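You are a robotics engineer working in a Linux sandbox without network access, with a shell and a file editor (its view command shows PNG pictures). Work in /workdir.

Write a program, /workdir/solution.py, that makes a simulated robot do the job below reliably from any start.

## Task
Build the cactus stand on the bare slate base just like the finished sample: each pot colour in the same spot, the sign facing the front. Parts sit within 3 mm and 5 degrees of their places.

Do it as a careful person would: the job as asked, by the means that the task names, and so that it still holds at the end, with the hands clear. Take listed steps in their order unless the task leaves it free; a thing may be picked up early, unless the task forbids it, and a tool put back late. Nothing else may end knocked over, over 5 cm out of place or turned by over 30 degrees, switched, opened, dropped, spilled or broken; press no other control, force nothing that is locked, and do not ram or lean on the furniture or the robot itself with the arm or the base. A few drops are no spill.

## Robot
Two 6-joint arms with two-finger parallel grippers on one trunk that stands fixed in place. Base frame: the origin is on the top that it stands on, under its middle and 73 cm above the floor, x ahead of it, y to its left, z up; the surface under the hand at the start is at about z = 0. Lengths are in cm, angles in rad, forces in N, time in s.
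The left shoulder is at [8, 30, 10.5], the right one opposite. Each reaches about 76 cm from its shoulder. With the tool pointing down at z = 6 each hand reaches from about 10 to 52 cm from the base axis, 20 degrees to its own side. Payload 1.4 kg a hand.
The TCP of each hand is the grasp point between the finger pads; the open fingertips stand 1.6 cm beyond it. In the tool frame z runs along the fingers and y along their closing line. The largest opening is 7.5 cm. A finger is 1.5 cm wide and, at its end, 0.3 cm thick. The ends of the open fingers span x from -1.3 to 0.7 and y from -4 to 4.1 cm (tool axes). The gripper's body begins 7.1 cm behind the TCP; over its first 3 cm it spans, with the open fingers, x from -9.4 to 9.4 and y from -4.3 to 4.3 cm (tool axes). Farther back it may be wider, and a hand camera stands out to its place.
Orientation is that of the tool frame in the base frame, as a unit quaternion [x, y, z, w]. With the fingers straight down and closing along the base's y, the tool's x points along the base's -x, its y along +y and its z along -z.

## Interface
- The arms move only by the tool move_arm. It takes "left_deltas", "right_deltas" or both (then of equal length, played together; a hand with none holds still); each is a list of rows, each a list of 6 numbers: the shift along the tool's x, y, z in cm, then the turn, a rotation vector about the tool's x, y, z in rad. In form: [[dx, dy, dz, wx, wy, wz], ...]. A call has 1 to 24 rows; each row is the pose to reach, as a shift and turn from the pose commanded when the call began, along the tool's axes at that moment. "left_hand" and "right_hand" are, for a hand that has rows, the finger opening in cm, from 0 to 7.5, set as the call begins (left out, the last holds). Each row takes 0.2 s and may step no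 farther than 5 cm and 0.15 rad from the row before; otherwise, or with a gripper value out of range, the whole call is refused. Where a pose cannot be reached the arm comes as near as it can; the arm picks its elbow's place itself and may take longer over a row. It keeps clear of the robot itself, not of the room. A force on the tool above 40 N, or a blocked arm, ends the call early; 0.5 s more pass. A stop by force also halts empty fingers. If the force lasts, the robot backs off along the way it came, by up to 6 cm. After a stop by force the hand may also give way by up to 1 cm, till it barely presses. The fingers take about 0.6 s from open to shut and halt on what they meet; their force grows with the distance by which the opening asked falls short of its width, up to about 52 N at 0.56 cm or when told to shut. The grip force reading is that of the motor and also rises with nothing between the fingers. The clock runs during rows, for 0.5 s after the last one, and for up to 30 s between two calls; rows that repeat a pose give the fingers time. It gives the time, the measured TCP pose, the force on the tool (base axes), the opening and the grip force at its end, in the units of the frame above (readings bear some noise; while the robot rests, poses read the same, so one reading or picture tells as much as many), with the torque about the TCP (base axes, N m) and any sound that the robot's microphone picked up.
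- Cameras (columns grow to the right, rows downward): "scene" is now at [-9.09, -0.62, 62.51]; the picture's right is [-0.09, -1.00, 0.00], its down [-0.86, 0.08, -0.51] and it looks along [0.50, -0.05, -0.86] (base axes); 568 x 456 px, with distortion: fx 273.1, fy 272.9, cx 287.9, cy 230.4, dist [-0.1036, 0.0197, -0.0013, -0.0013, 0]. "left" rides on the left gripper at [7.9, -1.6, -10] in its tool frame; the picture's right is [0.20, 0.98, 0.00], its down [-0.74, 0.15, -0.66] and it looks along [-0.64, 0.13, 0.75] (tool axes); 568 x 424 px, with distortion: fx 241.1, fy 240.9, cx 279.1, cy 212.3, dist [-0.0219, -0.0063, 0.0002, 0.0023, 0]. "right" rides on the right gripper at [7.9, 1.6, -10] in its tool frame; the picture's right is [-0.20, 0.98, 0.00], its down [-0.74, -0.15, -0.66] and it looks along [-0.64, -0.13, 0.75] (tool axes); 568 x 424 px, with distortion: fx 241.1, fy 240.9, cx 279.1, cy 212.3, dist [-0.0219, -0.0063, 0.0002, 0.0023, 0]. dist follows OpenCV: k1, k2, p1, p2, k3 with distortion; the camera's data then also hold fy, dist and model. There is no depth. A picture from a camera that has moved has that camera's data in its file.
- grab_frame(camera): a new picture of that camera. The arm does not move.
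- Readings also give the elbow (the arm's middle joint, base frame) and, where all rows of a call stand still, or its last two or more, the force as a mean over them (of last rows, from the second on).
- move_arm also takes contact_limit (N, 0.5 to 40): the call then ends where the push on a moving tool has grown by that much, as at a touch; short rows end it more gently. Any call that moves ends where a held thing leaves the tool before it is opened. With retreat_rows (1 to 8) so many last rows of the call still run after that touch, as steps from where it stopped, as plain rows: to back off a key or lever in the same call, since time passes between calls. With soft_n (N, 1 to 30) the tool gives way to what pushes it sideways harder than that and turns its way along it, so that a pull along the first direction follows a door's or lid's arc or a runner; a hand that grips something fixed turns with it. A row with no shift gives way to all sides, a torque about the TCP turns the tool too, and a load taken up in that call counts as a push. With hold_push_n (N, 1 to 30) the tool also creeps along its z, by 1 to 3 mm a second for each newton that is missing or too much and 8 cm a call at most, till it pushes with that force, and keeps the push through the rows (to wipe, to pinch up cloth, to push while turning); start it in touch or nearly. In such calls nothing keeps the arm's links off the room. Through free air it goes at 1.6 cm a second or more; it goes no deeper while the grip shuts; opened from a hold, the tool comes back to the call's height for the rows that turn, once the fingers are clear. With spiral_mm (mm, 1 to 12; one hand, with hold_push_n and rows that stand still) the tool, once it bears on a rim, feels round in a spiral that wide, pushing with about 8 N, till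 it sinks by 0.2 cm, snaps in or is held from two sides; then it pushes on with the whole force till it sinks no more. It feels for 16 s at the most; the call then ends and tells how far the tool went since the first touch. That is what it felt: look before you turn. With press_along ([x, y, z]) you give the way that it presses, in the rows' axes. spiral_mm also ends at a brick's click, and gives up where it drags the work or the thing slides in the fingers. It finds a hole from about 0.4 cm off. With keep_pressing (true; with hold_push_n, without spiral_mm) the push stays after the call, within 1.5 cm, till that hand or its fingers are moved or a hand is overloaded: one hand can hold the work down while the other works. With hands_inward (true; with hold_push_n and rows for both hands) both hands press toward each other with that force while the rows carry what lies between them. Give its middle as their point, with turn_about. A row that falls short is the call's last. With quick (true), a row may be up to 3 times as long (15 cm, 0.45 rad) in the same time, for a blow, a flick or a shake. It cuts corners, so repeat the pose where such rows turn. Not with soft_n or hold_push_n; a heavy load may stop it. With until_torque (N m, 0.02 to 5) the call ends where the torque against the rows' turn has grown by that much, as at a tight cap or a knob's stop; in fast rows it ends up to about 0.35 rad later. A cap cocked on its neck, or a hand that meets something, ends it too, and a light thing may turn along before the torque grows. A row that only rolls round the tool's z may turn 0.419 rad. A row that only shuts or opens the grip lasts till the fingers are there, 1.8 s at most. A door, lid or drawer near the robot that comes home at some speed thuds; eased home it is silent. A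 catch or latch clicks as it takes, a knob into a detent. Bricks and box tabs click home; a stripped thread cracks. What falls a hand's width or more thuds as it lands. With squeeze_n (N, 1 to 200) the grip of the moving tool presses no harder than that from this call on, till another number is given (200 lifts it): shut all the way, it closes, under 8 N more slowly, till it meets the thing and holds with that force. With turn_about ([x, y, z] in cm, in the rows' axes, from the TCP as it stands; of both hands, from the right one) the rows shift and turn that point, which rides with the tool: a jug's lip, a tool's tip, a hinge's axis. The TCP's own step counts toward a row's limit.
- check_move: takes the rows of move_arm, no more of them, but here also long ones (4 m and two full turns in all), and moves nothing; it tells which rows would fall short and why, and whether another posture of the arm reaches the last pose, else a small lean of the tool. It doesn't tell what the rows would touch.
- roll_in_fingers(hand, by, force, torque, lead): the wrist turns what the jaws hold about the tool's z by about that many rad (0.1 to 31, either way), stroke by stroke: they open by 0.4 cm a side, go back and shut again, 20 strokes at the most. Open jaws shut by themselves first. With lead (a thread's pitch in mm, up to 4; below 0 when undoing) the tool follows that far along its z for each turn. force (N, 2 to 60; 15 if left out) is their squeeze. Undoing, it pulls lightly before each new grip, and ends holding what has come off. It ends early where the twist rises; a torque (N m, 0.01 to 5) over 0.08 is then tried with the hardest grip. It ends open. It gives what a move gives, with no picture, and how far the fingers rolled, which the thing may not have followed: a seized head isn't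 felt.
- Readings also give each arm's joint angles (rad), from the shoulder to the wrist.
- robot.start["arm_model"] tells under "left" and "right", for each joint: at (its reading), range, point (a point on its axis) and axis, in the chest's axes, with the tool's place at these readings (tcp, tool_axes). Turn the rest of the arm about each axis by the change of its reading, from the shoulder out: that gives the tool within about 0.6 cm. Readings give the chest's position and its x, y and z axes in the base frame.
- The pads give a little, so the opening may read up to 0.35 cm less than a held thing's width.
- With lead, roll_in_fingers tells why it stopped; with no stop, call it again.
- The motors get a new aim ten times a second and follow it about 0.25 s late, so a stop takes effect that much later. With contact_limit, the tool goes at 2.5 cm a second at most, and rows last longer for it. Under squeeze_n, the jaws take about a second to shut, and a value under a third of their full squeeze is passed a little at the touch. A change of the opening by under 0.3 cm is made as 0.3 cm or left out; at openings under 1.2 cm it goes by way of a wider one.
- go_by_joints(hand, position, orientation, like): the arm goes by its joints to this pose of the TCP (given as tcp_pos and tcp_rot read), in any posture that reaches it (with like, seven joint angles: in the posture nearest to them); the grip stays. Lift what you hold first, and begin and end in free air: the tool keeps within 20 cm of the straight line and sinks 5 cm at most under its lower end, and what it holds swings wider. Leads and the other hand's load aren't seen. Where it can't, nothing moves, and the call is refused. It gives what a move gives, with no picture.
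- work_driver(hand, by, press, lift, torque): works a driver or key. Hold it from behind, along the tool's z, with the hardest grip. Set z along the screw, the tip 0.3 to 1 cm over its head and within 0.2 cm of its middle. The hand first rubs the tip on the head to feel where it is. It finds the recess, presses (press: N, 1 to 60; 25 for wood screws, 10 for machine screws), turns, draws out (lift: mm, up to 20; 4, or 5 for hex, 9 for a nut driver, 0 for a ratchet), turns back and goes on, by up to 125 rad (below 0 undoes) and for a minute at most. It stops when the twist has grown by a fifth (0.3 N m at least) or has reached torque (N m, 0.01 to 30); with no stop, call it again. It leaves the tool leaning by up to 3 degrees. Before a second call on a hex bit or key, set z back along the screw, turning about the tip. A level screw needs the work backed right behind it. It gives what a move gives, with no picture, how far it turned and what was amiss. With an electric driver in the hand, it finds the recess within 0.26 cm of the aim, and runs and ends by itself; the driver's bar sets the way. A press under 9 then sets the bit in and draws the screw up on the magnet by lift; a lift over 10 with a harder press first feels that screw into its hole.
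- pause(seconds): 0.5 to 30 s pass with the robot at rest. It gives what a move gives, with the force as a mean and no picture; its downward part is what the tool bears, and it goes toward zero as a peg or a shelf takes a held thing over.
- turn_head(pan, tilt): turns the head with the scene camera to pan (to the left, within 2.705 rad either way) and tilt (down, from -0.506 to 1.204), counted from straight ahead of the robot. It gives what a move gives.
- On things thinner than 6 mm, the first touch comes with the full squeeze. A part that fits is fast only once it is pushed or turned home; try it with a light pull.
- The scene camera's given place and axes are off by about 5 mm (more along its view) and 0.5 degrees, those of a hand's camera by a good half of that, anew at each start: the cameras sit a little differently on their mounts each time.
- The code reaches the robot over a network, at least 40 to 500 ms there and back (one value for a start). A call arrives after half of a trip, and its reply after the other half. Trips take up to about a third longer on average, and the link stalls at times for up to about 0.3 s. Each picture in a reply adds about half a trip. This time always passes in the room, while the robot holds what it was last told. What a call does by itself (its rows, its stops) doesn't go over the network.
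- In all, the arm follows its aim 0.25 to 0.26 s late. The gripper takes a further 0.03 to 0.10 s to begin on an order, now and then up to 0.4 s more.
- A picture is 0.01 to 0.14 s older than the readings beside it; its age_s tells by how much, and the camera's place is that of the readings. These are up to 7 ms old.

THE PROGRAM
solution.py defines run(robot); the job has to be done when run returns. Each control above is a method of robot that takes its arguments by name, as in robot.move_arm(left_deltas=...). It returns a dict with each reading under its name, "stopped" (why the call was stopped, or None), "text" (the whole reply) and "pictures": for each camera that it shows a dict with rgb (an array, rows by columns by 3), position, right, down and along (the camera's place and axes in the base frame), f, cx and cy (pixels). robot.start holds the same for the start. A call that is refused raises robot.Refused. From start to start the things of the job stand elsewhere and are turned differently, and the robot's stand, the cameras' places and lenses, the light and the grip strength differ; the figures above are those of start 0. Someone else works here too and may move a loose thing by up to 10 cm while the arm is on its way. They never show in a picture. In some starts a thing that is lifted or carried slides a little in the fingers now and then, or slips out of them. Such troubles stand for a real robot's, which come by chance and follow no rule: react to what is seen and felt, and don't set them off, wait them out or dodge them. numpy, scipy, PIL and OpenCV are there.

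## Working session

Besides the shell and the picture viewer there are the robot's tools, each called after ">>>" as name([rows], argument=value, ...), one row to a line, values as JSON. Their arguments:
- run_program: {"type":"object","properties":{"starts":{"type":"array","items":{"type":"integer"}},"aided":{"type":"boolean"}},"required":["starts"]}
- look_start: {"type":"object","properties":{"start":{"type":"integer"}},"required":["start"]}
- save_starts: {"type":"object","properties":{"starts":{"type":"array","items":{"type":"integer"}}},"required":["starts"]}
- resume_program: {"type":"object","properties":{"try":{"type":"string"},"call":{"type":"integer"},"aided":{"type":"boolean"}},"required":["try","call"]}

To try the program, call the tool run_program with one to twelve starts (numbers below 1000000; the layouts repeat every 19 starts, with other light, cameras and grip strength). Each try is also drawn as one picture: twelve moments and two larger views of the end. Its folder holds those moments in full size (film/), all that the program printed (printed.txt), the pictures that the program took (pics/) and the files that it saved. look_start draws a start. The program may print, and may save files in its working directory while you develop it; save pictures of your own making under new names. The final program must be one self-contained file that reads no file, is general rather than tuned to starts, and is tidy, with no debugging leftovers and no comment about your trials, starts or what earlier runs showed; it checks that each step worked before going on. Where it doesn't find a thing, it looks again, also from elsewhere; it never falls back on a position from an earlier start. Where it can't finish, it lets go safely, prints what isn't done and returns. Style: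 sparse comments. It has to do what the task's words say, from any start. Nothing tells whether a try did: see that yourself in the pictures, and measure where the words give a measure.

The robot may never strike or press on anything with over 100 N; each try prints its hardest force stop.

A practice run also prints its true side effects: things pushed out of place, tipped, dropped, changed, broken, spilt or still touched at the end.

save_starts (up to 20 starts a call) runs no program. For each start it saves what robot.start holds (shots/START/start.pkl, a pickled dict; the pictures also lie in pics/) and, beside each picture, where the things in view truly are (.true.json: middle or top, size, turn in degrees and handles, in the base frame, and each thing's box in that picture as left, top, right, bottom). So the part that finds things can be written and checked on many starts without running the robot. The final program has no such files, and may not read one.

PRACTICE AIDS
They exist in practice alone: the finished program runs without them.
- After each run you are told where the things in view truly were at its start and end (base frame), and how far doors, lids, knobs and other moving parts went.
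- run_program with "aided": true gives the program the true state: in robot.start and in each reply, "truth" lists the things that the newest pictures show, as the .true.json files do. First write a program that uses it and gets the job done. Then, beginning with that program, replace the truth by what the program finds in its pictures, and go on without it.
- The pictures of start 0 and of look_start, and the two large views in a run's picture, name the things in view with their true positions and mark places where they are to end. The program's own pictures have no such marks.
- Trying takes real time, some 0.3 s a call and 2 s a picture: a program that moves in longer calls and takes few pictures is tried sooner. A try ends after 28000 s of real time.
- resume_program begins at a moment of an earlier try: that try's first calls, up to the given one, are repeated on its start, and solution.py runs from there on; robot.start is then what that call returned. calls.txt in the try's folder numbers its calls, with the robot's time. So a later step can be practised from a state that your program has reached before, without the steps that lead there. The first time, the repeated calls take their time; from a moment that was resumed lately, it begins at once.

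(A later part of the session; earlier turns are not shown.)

>>> run_program(starts=[188,192,195,196,197,198,199,200,201,202,203,204])

```text
start 188: the program ran to its end; ended at 1191 s after 813 calls; force stops 0; side effects: none; picture: runs/042_start188/film.png
truly, at the start (base frame, cm): bare slate base middle [27.8, -20.9, 0.8], turned -94.0 degrees; stepped side panel middle [44.8, -0.5, 7.2], turned -90.0 degrees; stepped side panel middle [44.8, -5.5, 7.2], turned -90.0 degrees; plant shelf board middle [9.9, 0.0, 0.4], turned 109.0 degrees; plant shelf board middle [26.8, 0.5, 0.4], turned -114.0 degrees; plant shelf board middle [34.4, -1.9, 0.4], turned -87.0 degrees; red-potted cactus middle [15.7, -25.6, 1.5], turned -109.0 degrees; yellow-potted cactus middle [26.9, -33.9, 1.7], turned -88.0 degrees; blue-potted cactus middle [33.2, -38.6, 1.5], turned 2.0 degrees; black-potted cactus middle [33.7, -32.9, 2.3], turned -49.0 degrees; white-potted cactus middle [30.3, -43.3, 2.0], turned -33.0 degrees; little shop sign middle [41.5, -17.5, 1.7], turned -90.0 degrees; seedling trough middle [41.3, 32.3, 1.1], turned -90.0 degrees; little potting table middle [47.3, 32.3, 2.5], turned -90.0 degrees; gold finial middle [41.6, 25.5, 1.3], turned 90.0 degrees; finished sample stand middle [46.8, -34.1, 7.5], turned -82.0 degrees
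truly, at the end (base frame, cm): bare slate base middle [27.8, -20.9, 0.8], turned -94.0 degrees; stepped side panel middle [28.8, -15.1, 7.5], turned -94.0 degrees; stepped side panel middle [28.0, -26.7, 7.5], turned -94.0 degrees; plant shelf board middle [24.4, -20.7, 4.0], turned 86.0 degrees; plant shelf board middle [30.8, -21.1, 8.8], turned -94.0 degrees; plant shelf board middle [27.6, -20.9, 6.4], turned -94.0 degrees; red-potted cactus middle [27.4, -23.3, 7.8], turned -67.0 degrees; pink-potted cactus middle [31.0, -18.6, 11.0], turned -174.0 degrees; yellow-potted cactus middle [24.2, -23.1, 5.6], turned -60.0 degrees; blue-potted cactus middle [24.5, -18.3, 5.4], turned 18.0 degrees; black-potted cactus middle [30.7, -23.5, 11.0], turned -55.0 degrees; white-potted cactus middle [27.7, -18.5, 8.3], turned -7.0 degrees; little shop sign middle [33.2, -21.2, 13.6], turned -94.0 degrees; green cactus kit middle [24.3, -53.0, 0.9], turned -88.0 degrees; orange crate kit middle [32.3, -53.0, 0.9], turned -88.0 degrees; brown mailer left inner wall middle [10.8, -61.6, 0.2], turned to 0.0 degrees (shut 90.0, open 0.0)
truly, parts that move: brown mailer left inner wall turns from 90 (shut) to 0 (open) degrees: 0 at the start, 0 to 0 on the way, 0 at the end; brown mailer left back ear turns from 90 (shut) to 0 (open) degrees: 0 at the start, 0 to 0 on the way, 0 at the end
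The stand is built.
wall 2639 cpu 361 {'go_by_joints': (2, 2), 'check_move': (191, 370), 'move_arm': (382, 1245), 'turn_head': (9, 16), 'grab_frame': (229, 481)}

start 192: the program ran to its end; ended at 961 s after 745 calls; force stops 0; side effects: none; picture: runs/042_start192/film.png
truly, at the start (base frame, cm): bare slate base middle [31.4, -9.5, 0.8], turned -96.0 degrees; stepped side panel middle [44.8, 9.5, 7.2], turned -90.0 degrees; stepped side panel middle [44.8, 4.5, 7.2], turned -90.0 degrees; plant shelf board middle [13.7, -12.2, 0.4], turned 118.0 degrees; plant shelf board middle [19.2, 8.7, 0.4], turned 24.0 degrees; plant shelf board middle [35.2, 8.5, 0.4], turned 81.0 degrees; red-potted cactus middle [23.0, -21.3, 1.5], turned 26.0 degrees; pink-potted cactus middle [15.7, -27.6, 2.3], turned -71.0 degrees; yellow-potted cactus middle [26.9, -25.3, 1.7], turned -81.0 degrees; blue-potted cactus middle [27.0, -30.3, 1.5], turned -64.0 degrees; black-potted cactus middle [39.5, -23.8, 2.3], turned 99.0 degrees; white-potted cactus middle [45.7, -24.3, 2.0], turned 165.0 degrees; little shop sign middle [41.5, -7.5, 1.7], turned -90.0 degrees; white eaves frame middle [42.3, 25.5, 0.4], turned -90.0 degrees; gold finial middle [41.6, 35.5, 1.3], turned 90.0 degrees; glazed roof middle [27.3, 26.0, 3.2], turned -90.0 degrees
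truly, at the end (base frame, cm): bare slate base middle [31.4, -9.5, 0.8], turned -96.0 degrees; stepped side panel middle [32.7, -3.8, 7.5], turned -96.0 degrees; stepped side panel middle [31.4, -15.3, 7.5], turned -96.0 degrees; plant shelf board middle [34.5, -9.8, 8.8], turned 84.0 degrees; plant shelf board middle [31.3, -9.4, 6.4], turned 84.0 degrees; plant shelf board middle [28.1, -9.1, 4.0], turned 84.0 degrees; red-potted cactus middle [31.0, -11.8, 7.8], turned 26.0 degrees; pink-potted cactus middle [34.7, -7.4, 11.0], turned -99.0 degrees; yellow-potted cactus middle [27.8, -11.5, 5.6], turned -81.0 degrees; blue-potted cactus middle [28.3, -6.7, 5.4], turned -110.0 degrees; black-potted cactus middle [34.2, -12.2, 11.0], turned 83.0 degrees; white-potted cactus middle [31.5, -7.0, 8.3], turned 151.0 degrees; little shop sign middle [36.8, -10.0, 13.6], turned -96.0 degrees; green cactus kit middle [24.3, -43.0, 0.9], turned -88.0 degrees; brick plinth middle [29.5, 42.0, 1.0], turned -90.0 degrees; orange crate kit middle [32.3, -43.0, 0.9], turned -88.0 degrees
truly, parts that move: brown mailer left lid wing turns from 90 (shut) to 0 (open) degrees: 0 at the start, 0 to 0 on the way, 0 at the end
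The stand is built.
wall 2279 cpu 267 {'go_by_joints': (2, 1), 'check_move': (173, 283), 'move_arm': (361, 1084), 'turn_head': (3, 3), 'grab_frame': (206, 438)}

start 195: the program ran to its end; ended at 982 s after 707 calls; force stops 0; side effects: none; picture: runs/042_start195/film.png
truly, at the start (base frame, cm): bare slate base middle [29.6, -11.2, 0.8], turned -90.0 degrees; stepped side panel middle [44.8, 9.5, 7.2], turned -90.0 degrees; stepped side panel middle [44.8, 4.5, 7.2], turned -90.0 degrees; plant shelf board middle [9.1, -7.2, 0.4], turned -81.0 degrees; plant shelf board middle [24.2, 5.8, 0.4], turned -73.0 degrees; plant shelf board middle [33.9, 5.7, 0.4], turned -104.0 degrees; red-potted cactus middle [18.2, -17.7, 1.5], turned -25.0 degrees; pink-potted cactus middle [13.0, -20.6, 2.3], turned -91.0 degrees; yellow-potted cactus middle [30.5, -22.2, 1.7], turned -7.0 degrees; blue-potted cactus middle [22.7, -30.4, 1.5], turned -25.0 degrees; black-potted cactus middle [36.2, -22.0, 2.3], turned -61.0 degrees; white-potted cactus middle [35.3, -28.1, 2.0], turned -46.0 degrees; little shop sign middle [41.5, -7.5, 1.7], turned -90.0 degrees; white eaves frame middle [42.3, 25.5, 0.4], turned -90.0 degrees; gold finial middle [41.6, 35.5, 1.3], turned 90.0 degrees; finished sample stand middle [48.0, -27.3, 7.5], turned -106.0 degrees
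truly, at the end (base frame, cm): bare slate base middle [29.6, -11.2, 0.8], turned -90.0 degrees; stepped side panel middle [30.2, -5.4, 7.5], turned -90.0 degrees; stepped side panel middle [30.3, -17.0, 7.5], turned -90.0 degrees; plant shelf board middle [26.2, -11.2, 4.0], turned -90.0 degrees; plant shelf board middle [32.7, -11.1, 8.8], turned -89.0 degrees; plant shelf board middle [29.5, -11.2, 6.4], turned -89.0 degrees; red-potted cactus middle [29.5, -13.6, 7.8], turned -37.0 degrees; pink-potted cactus middle [32.6, -8.8, 11.0], turned -125.0 degrees; yellow-potted cactus middle [26.2, -13.6, 5.6], turned -44.0 degrees; blue-potted cactus middle [26.2, -8.7, 5.4], turned 18.0 degrees; black-potted cactus middle [32.7, -13.6, 11.0], turned -144.0 degrees; white-potted cactus middle [29.4, -8.8, 8.3], turned -48.0 degrees; little shop sign middle [35.0, -11.1, 13.6], turned -90.0 degrees; green cactus kit middle [24.3, -43.0, 0.9], turned -88.0 degrees; orange crate kit middle [32.3, -43.0, 0.9], turned -88.0 degrees; brick plinth middle [29.5, 42.0, 1.0], turned -90.0 degrees
truly, parts that move: brown mailer left lid wing turns from 90 (shut) to 0 (open) degrees: 0 at the start, 0 to 0 on the way, 0 at the end; brown mailer left inner wall turns from 90 (shut) to 0 (open) degrees: 0 at the start, 0 to 0 on the way, 0 at the end
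The stand is built.
wall 2246 cpu 237 {'go_by_joints': (2, 2), 'check_move': (171, 292), 'move_arm': (335, 1118), 'turn_head': (3, 3), 'grab_frame': (196, 439)}

start 196: the program ran to its end; ended at 1047 s after 720 calls; force stops 0; side effects: none; picture: runs/042_start196/film.png
truly, at the start (base frame, cm): bare slate base middle [31.0, -8.4, 0.8], turned -99.0 degrees; stepped side panel middle [44.8, 9.5, 7.2], turned -90.0 degrees; stepped side panel middle [44.8, 4.5, 7.2], turned -90.0 degrees; plant shelf board middle [10.2, 7.8, 0.4], turned -8.0 degrees; plant shelf board middle [13.6, -8.8, 0.4], turned 74.0 degrees; plant shelf board middle [44.0, 14.5, 0.4], turned -175.0 degrees; red-potted cactus middle [24.6, -23.5, 1.5], turned -107.0 degrees; pink-potted cactus middle [20.6, -14.9, 2.3], turned -171.0 degrees; yellow-potted cactus middle [29.7, -25.5, 1.7], turned -73.0 degrees; blue-potted cactus middle [17.0, -20.4, 1.5], turned -39.0 degrees; black-potted cactus middle [34.9, -23.7, 2.3], turned -44.0 degrees; white-potted cactus middle [28.3, -33.4, 2.0], turned -27.0 degrees; little shop sign middle [41.5, -7.5, 1.7], turned -90.0 degrees; white eaves frame middle [42.3, 25.5, 0.4], turned -90.0 degrees; finished sample stand middle [45.7, -34.4, 7.5], turned -102.0 degrees; gold finial middle [41.6, 35.5, 1.3], turned 90.0 degrees
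truly, at the end (base frame, cm): bare slate base middle [31.1, -8.4, 0.8], turned -99.0 degrees; stepped side panel middle [32.6, -2.8, 7.5], turned -99.0 degrees; stepped side panel middle [30.7, -14.2, 7.5], turned -99.0 degrees; plant shelf board middle [30.9, -8.4, 6.4], turned -99.0 degrees; plant shelf board middle [34.1, -8.9, 8.8], turned 81.0 degrees; plant shelf board middle [27.8, -7.9, 4.0], turned 81.0 degrees; red-potted cactus middle [30.5, -10.8, 7.8], turned -114.0 degrees; pink-potted cactus middle [34.4, -6.5, 11.0], turned 157.0 degrees; yellow-potted cactus middle [27.4, -10.3, 5.6], turned -95.0 degrees; blue-potted cactus middle [33.7, -11.3, 10.2], turned -19.0 degrees; black-potted cactus middle [28.1, -5.5, 6.2], turned -67.0 degrees; white-potted cactus middle [31.3, -6.1, 8.3], turned -18.0 degrees; little shop sign middle [36.4, -9.3, 13.6], turned -99.0 degrees; green cactus kit middle [24.3, -43.0, 0.9], turned -88.0 degrees; brick plinth middle [29.5, 42.0, 1.0], turned -90.0 degrees; orange crate kit middle [32.3, -43.0, 0.9], turned -88.0 degrees
truly, parts that move: brown mailer left lid wing turns from 90 (shut) to 0 (open) degrees: 0 at the start, 0 to 0 on the way, 0 at the end
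middle board: the board 4 isn't where it was
The stand is built.
wall 2188 cpu 191 {'go_by_joints': (2, 2), 'check_move': (173, 270), 'move_arm': (343, 1142), 'turn_head': (4, 4), 'grab_frame': (198, 453)}

start 197: the program ran to its end; ended at 919 s after 732 calls; force stops 0; side effects: none; picture: runs/042_start197/film.png
truly, at the start (base frame, cm): bare slate base middle [30.6, -9.1, 0.8], turned -85.0 degrees; stepped side panel middle [44.8, 9.5, 7.2], turned -90.0 degrees; stepped side panel middle [44.8, 4.5, 7.2], turned -90.0 degrees; plant shelf board middle [13.9, 6.2, 0.4], turned 106.0 degrees; plant shelf board middle [23.7, 12.3, 0.4], turned -72.0 degrees; plant shelf board middle [44.6, 14.5, 0.4], turned 11.0 degrees; red-potted cactus middle [13.9, -16.7, 1.5], turned -63.0 degrees; pink-potted cactus middle [17.9, -23.9, 2.3], turned -74.0 degrees; yellow-potted cactus middle [26.2, -26.3, 1.7], turned -76.0 degrees; blue-potted cactus middle [26.0, -32.1, 1.5], turned -62.0 degrees; black-potted cactus middle [40.1, -22.4, 2.3], turned -63.0 degrees; white-potted cactus middle [33.8, -22.2, 2.0], turned -79.0 degrees; little shop sign middle [41.5, -7.5, 1.7], turned -90.0 degrees; white eaves frame middle [42.3, 25.5, 0.4], turned -90.0 degrees; gold finial middle [41.6, 35.5, 1.3], turned 90.0 degrees; finished sample stand middle [48.6, -35.6, 7.5], turned -126.0 degrees
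truly, at the end (base frame, cm): bare slate base middle [30.6, -9.0, 0.8], turned -85.0 degrees; stepped side panel middle [30.7, -3.2, 7.5], turned -85.0 degrees; stepped side panel middle [31.8, -14.8, 7.5], turned -85.0 degrees; plant shelf board middle [33.6, -8.8, 8.8], turned 95.0 degrees; plant shelf board middle [30.5, -9.0, 6.4], turned -85.0 degrees; plant shelf board middle [27.3, -9.4, 4.0], turned -84.0 degrees; red-potted cactus middle [30.6, -11.4, 7.8], turned -76.0 degrees; pink-potted cactus middle [33.4, -6.4, 11.0], turned -171.0 degrees; yellow-potted cactus middle [27.5, -11.8, 5.6], turned -61.0 degrees; blue-potted cactus middle [27.0, -7.0, 5.4], turned -17.0 degrees; black-potted cactus middle [33.8, -11.2, 11.0], turned -71.0 degrees; white-potted cactus middle [30.2, -6.7, 8.3], turned -89.0 degrees; little shop sign middle [36.0, -8.5, 13.6], turned -85.0 degrees; brick plinth middle [29.5, 42.0, 1.0], turned -90.0 degrees; green cactus kit middle [24.3, -43.0, 0.9], turned -88.0 degrees; brown mailer left lid wing middle [28.3, -60.5, 0.2], turned to 0.0 degrees (shut 90.0, open 0.0)
truly, parts that move: brown mailer left lid wing turns from 90 (shut) to 0 (open) degrees: 0 at the start, 0 to 0 on the way, 0 at the end; brown mailer left back ear turns from 90 (shut) to 0 (open) degrees: 0 at the start, 0 to 0 on the way, 0 at the end; brown mailer left inner wall turns from 90 (shut) to 0 (open) degrees: 0 at the start, 0 to 0 on the way, 0 at the end
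low left pot: the pot 8 isn't where it was
The stand is built.
wall 2158 cpu 260 {'go_by_joints': (2, 2), 'check_move': (167, 253), 'move_arm': (353, 1021), 'turn_head': (4, 4), 'grab_frame': (206, 445)}

start 198: the program ran to its end; ended at 483 s after 297 calls; force stops 0; side effects: none; picture: runs/042_start198/film.png
truly, at the start (base frame, cm): bare slate base middle [30.1, -5.9, 0.8], turned -93.0 degrees; stepped side panel middle [44.8, 14.5, 7.2], turned -90.0 degrees; stepped side panel middle [44.8, 9.5, 7.2], turned -90.0 degrees; plant shelf board middle [13.3, 14.0, 0.4], turned 178.0 degrees; plant shelf board middle [17.3, -5.7, 0.4], turned -101.0 degrees; plant shelf board middle [29.6, 10.9, 0.4], turned -146.0 degrees; red-potted cactus middle [23.0, -16.8, 1.5], turned -68.0 degrees; pink-potted cactus middle [11.8, -20.2, 2.3], turned -81.0 degrees; yellow-potted cactus middle [28.4, -17.6, 1.7], turned -58.0 degrees; blue-potted cactus middle [22.7, -21.3, 1.5], turned -73.0 degrees; black-potted cactus middle [37.1, -19.2, 2.3], turned -74.0 degrees; white-potted cactus middle [35.5, -25.6, 2.0], turned -55.0 degrees; little shop sign middle [41.5, -2.5, 1.7], turned -90.0 degrees; white eaves frame middle [42.3, 30.5, 0.4], turned -90.0 degrees; gold finial middle [41.6, 40.5, 1.3], turned 90.0 degrees; glazed roof middle [27.3, 31.0, 3.2], turned -90.0 degrees
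truly, at the end (base frame, cm): bare slate base middle [30.1, -5.9, 0.8], turned -93.0 degrees; stepped side panel middle [44.8, 14.5, 7.2], turned -90.0 degrees; stepped side panel middle [31.1, -0.1, 7.5], turned -93.0 degrees; plant shelf board middle [13.3, 14.0, 0.4], turned 178.0 degrees; plant shelf board middle [17.3, -5.7, 0.4], turned -101.0 degrees; plant shelf board middle [29.6, 10.9, 0.4], turned -146.0 degrees; red-potted cactus middle [23.0, -16.8, 1.5], turned -68.0 degrees; pink-potted cactus middle [11.8, -20.2, 2.3], turned -81.0 degrees; yellow-potted cactus middle [28.4, -17.6, 1.7], turned -58.0 degrees; blue-potted cactus middle [22.7, -21.3, 1.5], turned -73.0 degrees; black-potted cactus middle [37.1, -19.2, 2.3], turned -74.0 degrees; white-potted cactus middle [35.5, -25.6, 2.0], turned -55.0 degrees; little shop sign middle [41.5, -2.5, 1.7], turned -90.0 degrees; brick plinth middle [29.5, 47.0, 1.0], turned -90.0 degrees; brown mailer left lid wing middle [28.3, -55.5, 0.2], turned to 0.0 degrees (shut 90.0, open 0.0); brown mailer left back ear middle [19.5, -54.5, 0.2], turned to 0.0 degrees (shut 90.0, open 0.0)
truly, parts that move: brown mailer left lid wing turns from 90 (shut) to 0 (open) degrees: 0 at the start, 0 to 0 on the way, 0 at the end; brown mailer left back ear turns from 90 (shut) to 0 (open) degrees: 0 at the start, 0 to 0 on the way, 0 at the end
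right panel: the panel 2 isn't where it was
right panel: the panel 2 isn't where it was
right panel: the panel 2 isn't where it was
right panel: the panel 2 isn't where it was
right panel: the panel 2 isn't where it was
right panel: the panel 2 isn't where it was
right panel: the panel 2 isn't where it was
right panel: the panel 2 isn't where it was
Giving up: the right panel couldn't be put in its place
Not done: right panel, low board, middle board, top board, top left pot, top right pot, middle left pot, middle right pot, low left pot, low right pot, sign.
wall 911 cpu 131 {'go_by_joints': (2, 2), 'check_move': (93, 153), 'move_arm': (116, 376), 'turn_head': (10, 13), 'grab_frame': (76, 146)}

start 199: the program ran to its end; ended at 865 s after 711 calls; force stops 0; side effects: none; picture: runs/042_start199/film.png
truly, at the start (base frame, cm): bare slate base middle [29.5, -7.9, 0.8], turned -81.0 degrees; stepped side panel middle [44.8, 9.5, 7.2], turned -90.0 degrees; stepped side panel middle [44.8, 4.5, 7.2], turned -90.0 degrees; plant shelf board middle [13.4, 10.2, 0.4], turned -111.0 degrees; plant shelf board middle [24.0, 11.1, 0.4], turned -63.0 degrees; plant shelf board middle [13.9, -14.9, 0.4], turned 146.0 degrees; red-potted cactus middle [20.0, -23.1, 1.5], turned 122.0 degrees; pink-potted cactus middle [19.5, -31.6, 2.3], turned -64.0 degrees; yellow-potted cactus middle [27.0, -19.3, 1.7], turned -56.0 degrees; blue-potted cactus middle [36.9, -27.8, 1.5], turned -81.0 degrees; black-potted cactus middle [35.9, -23.6, 2.3], turned -62.0 degrees; white-potted cactus middle [27.5, -34.5, 2.0], turned -29.0 degrees; little shop sign middle [41.5, -7.5, 1.7], turned -90.0 degrees; white eaves frame middle [42.3, 25.5, 0.4],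 turned -90.0 degrees; gold finial middle [41.6, 35.5, 1.3], turned 90.0 degrees; finished sample stand middle [49.2, -32.7, 7.5], turned -71.0 degrees
truly, at the end (base frame, cm): bare slate base middle [23.0, -5.3, 0.8], turned -79.0 degrees; stepped side panel middle [22.5, 0.5, 7.5], turned -79.0 degrees; stepped side panel middle [24.6, -10.9, 7.5], turned -79.0 degrees; plant shelf board middle [22.8, -5.3, 6.4], turned -80.0 degrees; plant shelf board middle [25.9, -4.7, 8.8], turned -79.0 degrees; plant shelf board middle [19.7, -6.0, 4.0], turned 101.0 degrees; red-potted cactus middle [23.2, -7.7, 7.8], turned 138.0 degrees; pink-potted cactus middle [25.5, -2.4, 11.0], turned 35.0 degrees; yellow-potted cactus middle [20.1, -8.4, 5.6], turned -72.0 degrees; blue-potted cactus middle [19.2, -3.7, 5.4], turned -75.0 degrees; black-potted cactus middle [26.3, -7.1, 11.0], turned -67.0 degrees; white-potted cactus middle [22.4, -3.0, 8.3], turned 12.0 degrees; little shop sign middle [28.3, -4.3, 13.6], turned -79.0 degrees; green cactus kit middle [24.3, -43.0, 0.9], turned -88.0 degrees; orange crate kit middle [32.3, -43.0, 0.9], turned -88.0 degrees; brick plinth middle [29.5, 42.0, 1.0], turned -90.0 degrees
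truly, parts that move: brown mailer left lid wing turns from 90 (shut) to 0 (open) degrees: 0 at the start, 0 to 0 on the way, 0 at the end; brown mailer left inner wall turns from 90 (shut) to 0 (open) degrees: 0 at the start, 0 to 0 on the way, 0 at the end
Trying again: the right hand's camera doesn't find the base where it was
The stand is built.
wall 1989 cpu 215 {'go_by_joints': (2, 2), 'check_move': (177, 256), 'move_arm': (335, 996), 'turn_head': (4, 4), 'grab_frame': (193, 371)}

start 200: the program ran to its end; ended at 808 s after 652 calls; force stops 0; side effects: none; picture: runs/042_start200/film.png
truly, at the start (base frame, cm): bare slate base middle [29.6, -8.3, 0.8], turned -84.0 degrees; stepped side panel middle [44.8, 9.5, 7.2], turned -90.0 degrees; stepped side panel middle [44.8, 4.5, 7.2], turned -90.0 degrees; plant shelf board middle [10.5, -14.9, 0.4], turned 119.0 degrees; plant shelf board middle [13.8, -2.3, 0.4], turned -3.0 degrees; plant shelf board middle [24.1, 8.6, 0.4], turned 79.0 degrees; red-potted cactus middle [24.2, -22.6, 1.5], turned 85.0 degrees; pink-potted cactus middle [18.0, -17.5, 2.3], turned -78.0 degrees; yellow-potted cactus middle [29.2, -19.7, 1.7], turned -74.0 degrees; blue-potted cactus middle [32.5, -31.0, 1.5], turned -100.0 degrees; black-potted cactus middle [35.0, -20.9, 2.3], turned 148.0 degrees; white-potted cactus middle [24.7, -31.4, 2.0], turned -54.0 degrees; little shop sign middle [41.5, -7.5, 1.7], turned -90.0 degrees; white eaves frame middle [42.3, 25.5, 0.4], turned -90.0 degrees; gold finial middle [41.6, 35.5, 1.3], turned 90.0 degrees; finished sample stand middle [50.8, -32.8, 7.5], turned -122.0 degrees
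truly, at the end (base frame, cm): bare slate base middle [29.6, -8.3, 0.8], turned -84.0 degrees; stepped side panel middle [29.7, -2.5, 7.5], turned -84.0 degrees; stepped side panel middle [30.8, -14.1, 7.5], turned -84.0 degrees; plant shelf board middle [26.3, -8.7, 4.0], turned 96.0 degrees; plant shelf board middle [32.7, -8.1, 8.8], turned -84.0 degrees; plant shelf board middle [29.5, -8.4, 6.4], turned 96.0 degrees; red-potted cactus middle [29.7, -10.8, 7.8], turned 98.0 degrees; pink-potted cactus middle [32.4, -5.7, 11.0], turned -89.0 degrees; yellow-potted cactus middle [26.5, -11.1, 5.6], turned -94.0 degrees; blue-potted cactus middle [26.0, -6.3, 5.4], turned -93.0 degrees; black-potted cactus middle [32.9, -10.5, 11.0], turned 136.0 degrees; white-potted cactus middle [29.2, -6.0, 8.3], turned -13.0 degrees; little shop sign middle [35.0, -7.8, 13.6], turned -84.0 degrees; green cactus kit middle [24.3, -43.0, 0.9], turned -88.0 degrees; brick plinth middle [29.5, 42.0, 1.0], turned -90.0 degrees; orange crate kit middle [32.3, -43.0, 0.9], turned -88.0 degrees
truly, parts that move: brown mailer left lid wing turns from 90 (shut) to 0 (open) degrees: 0 at the start, 0 to 0 on the way, 0 at the end
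The stand is built.
wall 1852 cpu 182 {'go_by_joints': (2, 2), 'check_move': (155, 215), 'move_arm': (299, 905), 'turn_head': (3, 3), 'grab_frame': (193, 413)}

start 201: the program ran to its end; ended at 1082 s after 738 calls; force stops 0; side effects: none; picture: runs/042_start201/film.png
truly, at the start (base frame, cm): bare slate base middle [31.5, -10.8, 0.8], turned -84.0 degrees; stepped side panel middle [44.8, 9.5, 7.2], turned -90.0 degrees; stepped side panel middle [44.8, 4.5, 7.2], turned -90.0 degrees; plant shelf board middle [25.7, 6.2, 0.4], turned 61.0 degrees; plant shelf board middle [35.0, 9.6, 0.4], turned 94.0 degrees; plant shelf board middle [12.7, -2.7, 0.4], turned 127.0 degrees; red-potted cactus middle [12.5, -14.1, 1.5], turned 113.0 degrees; pink-potted cactus middle [14.0, -27.1, 2.3], turned -71.0 degrees; yellow-potted cactus middle [17.0, -22.7, 1.7], turned -82.0 degrees; blue-potted cactus middle [41.9, -22.9, 1.5], turned -78.0 degrees; black-potted cactus middle [43.1, -18.7, 2.3], turned -22.0 degrees; white-potted cactus middle [23.2, -30.6, 2.0], turned -6.0 degrees; little shop sign middle [41.5, -7.5, 1.7], turned -90.0 degrees; white eaves frame middle [42.3, 25.5, 0.4], turned -90.0 degrees; gold finial middle [41.6, 35.5, 1.3], turned 90.0 degrees; finished sample stand middle [46.0, -36.2, 7.5], turned -109.0 degrees
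truly, at the end (base frame, cm): bare slate base middle [31.5, -10.8, 0.8], turned -84.0 degrees; stepped side panel middle [31.5, -4.9, 7.5], turned -84.0 degrees; stepped side panel middle [32.7, -16.5, 7.5], turned -84.0 degrees; plant shelf board middle [34.6, -10.4, 8.8], turned 96.0 degrees; plant shelf board middle [31.3, -10.8, 6.4], turned 96.0 degrees; plant shelf board middle [28.1, -11.1, 4.0], turned 96.0 degrees; red-potted cactus middle [31.5, -13.2, 7.8], turned 73.0 degrees; pink-potted cactus middle [34.3, -8.0, 11.0], turned -50.0 degrees; yellow-potted cactus middle [28.4, -13.6, 5.6], turned 165.0 degrees; blue-potted cactus middle [27.9, -8.8, 5.4], turned -85.0 degrees; black-potted cactus middle [34.8, -12.9, 11.0], turned -65.0 degrees; white-potted cactus middle [31.1, -8.4, 8.3], turned 30.0 degrees; little shop sign middle [36.9, -10.2, 13.6], turned -84.0 degrees; brick plinth middle [29.5, 42.0, 1.0], turned -90.0 degrees; green cactus kit middle [24.3, -43.0, 0.9], turned -88.0 degrees; orange crate kit middle [32.3, -43.0, 0.9], turned -88.0 degrees
truly, parts that move: brown mailer left lid wing turns from 90 (shut) to 0 (open) degrees: 0 at the start, 0 to 0 on the way, 0 at the end
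top left pot: the pot 6 isn't where it was
top left pot: the pot 7 isn't where it was
The stand is built.
wall 2414 cpu 389 {'go_by_joints': (2, 2), 'check_move': (190, 351), 'move_arm': (337, 1042), 'turn_head': (5, 6), 'grab_frame': (204, 403)}

start 202: the program ran to its end; ended at 873 s after 677 calls; force stops 0; side effects: none; picture: runs/042_start202/film.png
truly, at the start (base frame, cm): bare slate base middle [30.6, -10.1, 0.8], turned -91.0 degrees; stepped side panel middle [44.8, 9.5, 7.2], turned -90.0 degrees; stepped side panel middle [44.8, 4.5, 7.2], turned -90.0 degrees; plant shelf board middle [13.4, 0.7, 0.4], turned 24.0 degrees; plant shelf board middle [25.9, 11.3, 0.4], turned -75.0 degrees; plant shelf board middle [35.2, 6.8, 0.4], turned -85.0 degrees; red-potted cactus middle [10.8, -12.5, 1.5], turned -93.0 degrees; pink-potted cactus middle [16.9, -19.2, 2.3], turned -62.0 degrees; yellow-potted cactus middle [17.3, -11.0, 1.7], turned -79.0 degrees; blue-potted cactus middle [23.3, -31.5, 1.5], turned -80.0 degrees; black-potted cactus middle [42.0, -18.5, 2.3], turned -29.0 degrees; white-potted cactus middle [47.5, -17.4, 2.0], turned -74.0 degrees; little shop sign middle [41.5, -7.5, 1.7], turned -90.0 degrees; white eaves frame middle [42.3, 25.5, 0.4], turned -90.0 degrees; gold finial middle [41.6, 35.5, 1.3], turned 90.0 degrees; finished sample stand middle [48.3, -30.3, 7.5], turned -77.0 degrees
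truly, at the end (base frame, cm): bare slate base middle [30.7, -10.1, 0.8], turned -91.0 degrees; stepped side panel middle [31.3, -4.2, 7.5], turned -91.0 degrees; stepped side panel middle [31.1, -15.9, 7.5], turned -91.0 degrees; plant shelf board middle [30.5, -10.0, 6.4], turned 89.0 degrees; plant shelf board middle [33.7, -10.1, 8.8], turned -91.0 degrees; plant shelf board middle [27.3, -10.0, 4.0], turned -91.0 degrees; red-potted cactus middle [30.4, -12.4, 7.8], turned -138.0 degrees; pink-potted cactus middle [33.7, -7.7, 11.0], turned -67.0 degrees; yellow-potted cactus middle [27.2, -12.4, 5.6], turned -129.0 degrees; blue-potted cactus middle [27.3, -7.7, 5.4], turned -36.0 degrees; black-potted cactus middle [33.5, -12.5, 11.0], turned -80.0 degrees; white-potted cactus middle [30.6, -7.7, 8.3], turned -103.0 degrees; little shop sign middle [36.0, -10.1, 13.6], turned -91.0 degrees; green cactus kit middle [24.3, -43.0, 0.9], turned -88.0 degrees; orange crate kit middle [32.3, -43.0, 0.9], turned -88.0 degrees; brown mailer left lid wing middle [28.3, -60.5, 0.2], turned to 0.0 degrees (shut 90.0, open 0.0)
truly, parts that move: brown mailer left lid wing turns from 90 (shut) to 0 (open) degrees: 0 at the start, 0 to 0 on the way, 0 at the end; brown mailer left inner wall turns from 90 (shut) to 0 (open) degrees: 0 at the start, 0 to 0 on the way, 0 at the end
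The stand is built.
wall 1993 cpu 188 {'go_by_joints': (2, 2), 'check_move': (163, 234), 'move_arm': (314, 1013), 'turn_head': (3, 3), 'grab_frame': (195, 423)}

start 203: the program ran to its end; ended at 1152 s after 762 calls; force stops 0; side effects: none; picture: runs/042_start203/film.png
truly, at the start (base frame, cm): bare slate base middle [30.0, -14.4, 0.8], turned -92.0 degrees; stepped side panel middle [44.8, 4.5, 7.2], turned -90.0 degrees; stepped side panel middle [44.8, -0.5, 7.2], turned -90.0 degrees; plant shelf board middle [59.2, 5.5, 0.4], turned 117.0 degrees; plant shelf board middle [10.4, 1.8, 0.4], turned -102.0 degrees; plant shelf board middle [31.1, 5.9, 0.4], turned -115.0 degrees; red-potted cactus middle [17.0, -26.0, 1.5], turned 115.0 degrees; pink-potted cactus middle [17.3, -20.5, 2.3], turned -64.0 degrees; yellow-potted cactus middle [27.1, -25.0, 1.7], turned -91.0 degrees; blue-potted cactus middle [29.6, -32.5, 1.5], turned 41.0 degrees; black-potted cactus middle [33.6, -25.1, 2.3], turned -70.0 degrees; white-potted cactus middle [31.5, -38.5, 2.0], turned -29.0 degrees; little shop sign middle [41.5, -12.5, 1.7], turned -90.0 degrees; gold finial middle [41.6, 30.5, 1.3], turned 90.0 degrees; seedling trough middle [41.3, 37.3, 1.1], turned -90.0 degrees; little potting table middle [47.3, 37.3, 2.5], turned -90.0 degrees
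truly, at the end (base frame, cm): bare slate base middle [30.1, -14.4, 0.8], turned -92.0 degrees; stepped side panel middle [30.9, -8.6, 7.5], turned -92.0 degrees; stepped side panel middle [30.4, -20.2, 7.5], turned -92.0 degrees; plant shelf board middle [26.8, -14.3, 4.0], turned 88.0 degrees; plant shelf board middle [30.0, -14.4, 6.4], turned -92.0 degrees; plant shelf board middle [33.1, -14.5, 8.8], turned -92.0 degrees; red-potted cactus middle [29.8, -16.9, 7.8], turned 4.0 degrees; pink-potted cactus middle [33.2, -12.2, 11.0], turned -167.0 degrees; yellow-potted cactus middle [26.6, -16.7, 5.6], turned -86.0 degrees; blue-potted cactus middle [26.9, -11.9, 5.4], turned 44.0 degrees; black-potted cactus middle [33.0, -17.0, 11.0], turned -144.0 degrees; white-potted cactus middle [30.1, -12.1, 8.3], turned -14.0 degrees; little shop sign middle [35.5, -14.6, 13.6], turned -93.0 degrees; green cactus kit middle [24.3, -48.0, 0.9], turned -88.0 degrees; orange crate kit middle [32.3, -48.0, 0.9], turned -88.0 degrees; brick plinth middle [29.5, 37.0, 1.0], turned -90.0 degrees
truly, parts that move: brown mailer left inner wall turns from 90 (shut) to 0 (open) degrees: 0 at the start, 0 to 0 on the way, 0 at the end; brown mailer left lid wing turns from 90 (shut) to 0 (open) degrees: 0 at the start, 0 to 0 on the way, 0 at the end
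Trying again: the boards can't be found
Trying again: the boards can't be found
The stand is built.
wall 2359 cpu 254 {'go_by_joints': (2, 2), 'check_move': (187, 330), 'move_arm': (347, 1115), 'turn_head': (11, 22), 'grab_frame': (215, 475)}

start 204: the program ran to its end; ended at 984 s after 717 calls; force stops 0; side effects: none; picture: runs/042_start204/film.png
truly, at the start (base frame, cm): bare slate base middle [27.3, -10.6, 0.8], turned -101.0 degrees; stepped side panel middle [44.8, 9.5, 7.2], turned -90.0 degrees; stepped side panel middle [44.8, 4.5, 7.2], turned -90.0 degrees; plant shelf board middle [23.7, 7.4, 0.4], turned -93.0 degrees; plant shelf board middle [33.1, 10.6, 0.4], turned -116.0 degrees; plant shelf board middle [11.1, 0.3, 0.4], turned -105.0 degrees; red-potted cactus middle [20.1, -23.0, 1.5], turned 109.0 degrees; pink-potted cactus middle [14.1, -28.3, 2.3], turned -59.0 degrees; yellow-potted cactus middle [27.8, -22.4, 1.7], turned -80.0 degrees; blue-potted cactus middle [38.6, -25.0, 1.5], turned -38.0 degrees; black-potted cactus middle [39.8, -19.6, 2.3], turned -81.0 degrees; white-potted cactus middle [40.3, -30.1, 2.0], turned -158.0 degrees; little shop sign middle [41.5, -7.5, 1.7], turned -90.0 degrees; white eaves frame middle [42.3, 25.5, 0.4], turned -90.0 degrees; gold finial middle [41.6, 35.5, 1.3], turned 90.0 degrees; glazed roof middle [27.3, 26.0, 3.2], turned -90.0 degrees
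truly, at the end (base frame, cm): bare slate base middle [27.3, -10.6, 0.8], turned -101.0 degrees; stepped side panel middle [29.0, -5.0, 7.5], turned -101.0 degrees; stepped side panel middle [26.8, -16.4, 7.5], turned -101.0 degrees; plant shelf board middle [30.3, -11.2, 8.8], turned -101.0 degrees; plant shelf board middle [24.0, -9.9, 4.0], turned -101.0 degrees; plant shelf board middle [27.2, -10.6, 6.4], turned -101.0 degrees; red-potted cactus middle [26.8, -12.9, 7.8], turned 111.0 degrees; pink-potted cactus middle [30.8, -8.8, 11.0], turned 1.0 degrees; yellow-potted cactus middle [23.6, -12.3, 5.6], turned -140.0 degrees; blue-potted cactus middle [24.5, -7.6, 5.4], turned -57.0 degrees; black-potted cactus middle [29.8, -13.5, 11.0], turned -108.0 degrees; white-potted cactus middle [27.6, -8.3, 8.3], turned -169.0 degrees; little shop sign middle [32.6, -11.7, 13.6], turned -101.0 degrees; green cactus kit middle [24.3, -43.0, 0.9], turned -88.0 degrees; orange crate kit middle [32.3, -43.0, 0.9], turned -88.0 degrees; brown mailer left lid wing middle [28.3, -60.5, 0.2], turned to 0.0 degrees (shut 90.0, open 0.0)
truly, parts that move: brown mailer left lid wing turns from 90 (shut) to 0 (open) degrees: 0 at the start, 0 to 0 on the way, 0 at the end; brown mailer left inner wall turns from 90 (shut) to 0 (open) degrees: 0 at the start, 0 to 0 on the way, 0 at the end
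The stand is built.
wall 2159 cpu 266 {'go_by_joints': (2, 2), 'check_move': (177, 290), 'move_arm': (340, 1016), 'turn_head': (3, 3), 'grab_frame': (195, 403)}
```

```bash
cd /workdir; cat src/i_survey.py
```

```text
# ---------------------------------------------------------------- finding the parts and reading the sample

POT_PLACES = [("pot", level, side) for level in (2, 1, 0) for side in (1, -1)]
PLACES = [("panel", 1), ("panel", -1), ("board", 0), ("board", 1), ("board", 2)] + POT_PLACES + [("sign",)]


def describe(place):
    what, *at = place
    level = [("low", "middle", "top")[at[0]]] if what in ("board", "pot") else []
    side = ["left" if at[-1] > 0 else "right"] if what in ("panel", "pot") else []
    return " ".join(level + side + [what])


def pocket(stand, place):
    _, level, side = place
    return stand @ pose((SLOT_X + STEP_X[level], side * POCKET_Y, BASE_TOP + STEP_Z[level] + BOARD_TOP - POCKET))


def apart(A, B):
    return np.linalg.norm(A[:2, 3] - B[:2, 3])


class Survey(Bench):
    def __init__(self, robot):
        super().__init__(robot)
        self.count, self.wanted, self.empty, self.racked = 0, {}, [], []

    def add(self, name, shape, T):
        if shape in (PANEL, BOARD, POT):
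            self.count += 1
            name = f"{name} {self.count}"
        body = self.things[name] = Body(shape, T, name=name)
        return body

    def due(self, what):
        return [place for place in PLACES if place[0] == what and place not in self.built]

    def overviews(self):
        """Pictures of the table from more and more places."""
        for arm in self.arms:
            self.park(arm)
        for pan, tilt in ((-0.15, 0.95), (-0.45, 0.85), (0.2, 1.05)):
            self.robot.turn_head(pan=pan, tilt=tilt)
            yield View(self.robot.grab_frame(camera="scene")["pictures"]["scene"]), []
        behind_shoulders = [arm.points[0, :2] + (8, -7 * arm.side) for arm in (self.right, self.left)]
        for spot in [behind_shoulders[0], (24, -22), (42, -26), (20, 4), (36, 6), (52, -6), behind_shoulders[1]]:
            arm = self.look_over([Body(POT, flat_pose(*spot, 0))], (25, 31), [], (-5, 8, 20))
            if arm:
                yield arm.picture(), [arm.fingers()]

    @staticmethod
    def covered(view, point, bodies):
        return not view.inside(view.project(point), 8) or hidden(view, apply(inv(view.T), [point]), bodies)[0]

    def chart_fixtures(self, chart):
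        if "rack" not in self.things:
            for _, T in chart.find(rack_pattern(), 40, 0.62)[:1]:
                self.furniture += [Body(NEIGHBOURS, T), Body(POSTER, nudge(T, [7.7, 13.8, 0, 0, 0.48, 0]))]
                self.racked = [self.add("panel", PANEL, nudge(T, [0, y, RACK_TOP, 0, 0, 0])) for y in (RACK_Y, -RACK_Y)]
                self.racked += [self.add("rack", RACK, T), *self.furniture[-2:]]
        if "holder" not in self.things:
            for _, T in chart.find(holder_pattern(), 40, 0.62)[:1]:
                self.add("holder", HOLDER, T)
                self.add("sign", SIGN, shifted(T, HOLDER_FLOOR * EZ))

    def chart_base(self, chart):
        panels, levels = ([place[1] for place in self.built if place[0] == what] for what in ("panel", "board"))
        for _, T in chart.find(stand_pattern(panels, levels), 60, 0.45 if self.built else 0.68):
            if "base" not in self.things:
                self.add("base", BASE, T)
            elif apart(T, self.base.T) > 13 or "sample" in self.things and apart(T, self.things["sample"].T) < 6:
                continue
            elif apart(T, self.base.T) > 1.5 or abs(yaw_of(inv(T) @ self.base.T)) > 6 * DEG:
                shift = T @ inv(self.base.T)
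                for b in [self.base, *self.built.values()]:
                    b.T = shift @ b.T
            else:
                return
            if not self.built:
                search(chart.view, [self.base], (), spread([0.3, 0.3, 0.01], [0.01, 0.01, 2]), False, 0.6, 0)
            return

    def chart_loose(self, view, hiders, name, shape, found, count):
        """Takes the best finds as the loose parts of a kind; what was known of one that hasn't moved is kept."""
        def misses(T):
            return sum(s is shape and apart(T, E) < 1.5 for s, E in self.empty)

        hiders = hiders or [arm.as_body() for arm in self.arms]
        old = self.loose(shape)
        screens = hiders + [b for b in self.things.values() if b not in old]
        kept = [b for b in old if b.tint is not None or
                not b.missed and (b.T[2, 3] > 2 or self.covered(view, b.T[:3, 3] + EZ, screens))]
        for b in old:
            if b not in kept:
                del self.things[b.name]
        for _, T in sorted(found, key=lambda f: 0.3 * misses(f[1]) - f[0]):
            top = T[:3, 3] + (POT_TOP if shape is POT else BOARD_TOP) * EZ
            if len(kept) < count and not self.covered(view, top, hiders + list(self.things.values())) \
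                    and distance(np.r_[T[:3, 3], 0.8][None], self.obstacles()) > 0 and misses(T) < 2:
                same = [b for b in old if b not in kept and not b.missed and apart(b.T, T) < 1.5 and
                        (shape is POT or abs(np.sin(yaw_of(inv(T) @ b.T))) < 0.15)]
                kept.append(same[0] if same else self.add(name, shape, T))
                self.things[kept[-1].name] = kept[-1]

    def chart_sample(self, chart):
        known = [b for b in self.things.values() if b.shape in (BASE, RACK, HOLDER)]
        for _, T in chart.find(stand_pattern((1, -1), (0, 1, 2)), 60, 0.58):
            if distance(np.c_[apply(T, circle(0, 0, 0.5, 4, 8)), np.ones(8)], known) > 0:
                if "sample" not in self.things or apart(T, self.things["sample"].T) > 2:
                    self.add("sample", SAMPLE, T)
                return

    def count_due(self, shape):
        """How many loose parts of a shape there should be."""
        held = sum(bool(arm.load) and arm.load.shape is shape for arm in self.arms)
        return len(self.due("pot" if shape is POT else "board")) - held

    def missing(self, needs):
        short = {name: len(self.loose(S)) < self.count_due(S) for name, S in (("boards", BOARD), ("pots", POT))}
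        return [name for name in needs if short.get(name, name not in self.things)]

    def survey(self, *needs):
        """Looks over the table until the needed things are found."""
        for view, hiders in self.overviews():
            chart, boards, pots = Chart(view), self.count_due(BOARD), self.count_due(POT)
            self.chart_fixtures(chart)
            self.chart_base(chart)
            self.chart_sample(chart)
            self.chart_loose(view, hiders, "board", BOARD, chart.find(board_pattern(), 90, 0.56), boards)
            self.chart_loose(view, hiders, "pot", POT, chart.find_pots(0.45), pots and pots + 2)
            note("survey", None, view, [b for b in self.things.values()], things=[(b.name, *b.T[:2, 3].round(1).tolist(), round(yaw_of(b.T) / DEG)) for b in self.things.values()])  #DEBUG
            if not self.missing(needs):
                return
        raise Trouble(f"the {' and the '.join(self.missing(needs))} can't be found")

    def find(self, *needs):
        if self.missing(needs):
            self.survey(*needs)

    def base_stayed(self):
        view, seen = next(self.overviews())[0], Body(BASE, self.base.T.copy())
        score = search(view, [seen], (), spread([0.3, 0.3, 0.01], [0.01, 0.01, 2]), False, 0.6, 0)
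        note("stayed", None, view, [seen], score=score, d=gap(self.base.T, seen.T) * [1, 1, 1, 57, 57, 57])  #DEBUG
        return score > 0.45 and np.linalg.norm(gap(self.base.T, seen.T) * [1, 1, 1, 8, 8, 8]) < 0.6

    def face(self, stand, skip=0):
        """Puts a hand's camera before a stand, and gives that arm."""
        found = []
        for arm, turn, lean, span in itertools.product(self.calibrated, (0, 15, -15, 30, -30), (30, 22, 38), (26, 31)):
            axes = tool_axes(yaw_of(stand) + turn * DEG, lean * DEG)
            q, off = arm.solve(looking_at(arm, apply(stand, 7.5 * EZ), axes, span, 22 * DEG), margin=0.08)
            if off < 1 and clearance(arm, q, self.obstacles(), 7.5, floor=4) > 3:
                found.append((abs(turn) / 15 + abs(lean - 30) / 8 + span / 4 + abs(q[0]), arm, q))
        if not found:
            raise Trouble("no hand can look at the stand from the front")
        _, arm, q = sorted(found, key=lambda f: f[0])[min(3 * skip, len(found) - 1)]
        self.travel(arm, q, 2.5, 7.5)
        return arm

    def read_sample(self):
        """Notes which colour of pot stands in each place."""
        for attempt in range(4):
            sample = self.things["sample"]
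            arm = self.face(sample.T, attempt)
            view, before = arm.picture(), sample.T
            score = search(view, [sample], [arm.fingers()], spread([1, 1, 0.3], [0.7, 0.7, 3.5]), False, 0.8, 8, 32)
            pots = [Body(POT, pocket(sample.T, place), name="pot") for place in POT_PLACES]
            tints = np.array([pot_tint(view, pot) for pot in pots])
            note("sample", arm, view, [sample] + pots, score=score, d=gap(before, sample.T), tints=tints)  #DEBUG
            if score > 0.6 and pdist(tints).min() > 0.2:
                self.wanted = dict(zip(POT_PLACES, tints))
                return
            sample.T = before
            self.survey("sample")
        raise Trouble("the sample can't be read")

    def inspect_pots(self):
        """Looks closely at what may be pots, for their colours, until there are enough."""
        tried = []
        for _ in range(12):
            known = [b for b in self.loose(POT) if b.tint is not None]
            pending = [b for b in self.loose(POT) if b.tint is None]
            if len(known) >= self.count_due(POT):
                for b in pending:
                    del self.things[b.name]
                return
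            if not pending:
                self.survey("pots")
                continue
            group = [b for b in pending[:6 - len(known)] if apart(b.T, pending[0].T) < 11] or pending[:1]
            arm = self.look_over(group, (20, 25), tried)
            if arm:
                self.inspect(arm, pending)
            if pending[0].tint is None:
                self.empty.append((POT, self.things.pop(pending[0].name).T))
        raise Trouble("not all pots can be found")

    def inspect(self, arm, pots):
        view = arm.picture()
        for pot in pots:
            before, others = pot.T, [arm.fingers()] + [b for b in self.things.values() if b is not pot]
            eye = inv(pot.in_camera(view))[:3, 3]
            if np.linalg.norm(eye) < 33 and len(outline(view, pot, others, 0.5)["P"]) > 0.85 * len(POT.points(eye)[0]):
                score = search(view, [pot], others, spread([0.6, 0.6, 0.25], [0.1, 0.1, 0.01]), False, 0.85, 4, 20)
                note("inspect " + pot.name, arm, view, [pot], score=score, d=gap(before, pot.T)[:3], tint=pot_tint(view, pot), planted=planted(view, pot))  #DEBUG
                if score > 0.5 and all(apart(pot.T, b.T) > 1.8 for b in self.loose(POT) if b.tint is not None):
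                    pot.tint, pot.missed = pot_tint(view, pot), 0
                else:
                    pot.T = before

    def pot_for(self, place):
        """The loose pot that matches the sample's pot in that place."""
        self.inspect_pots()
        places, pots = self.due("pot"), self.loose(POT)
        rows, columns = linear_sum_assignment(cdist([self.wanted[p] for p in places], [b.tint for b in pots]) ** 2)
        return pots[columns[list(rows).index(places.index(place))]]
```

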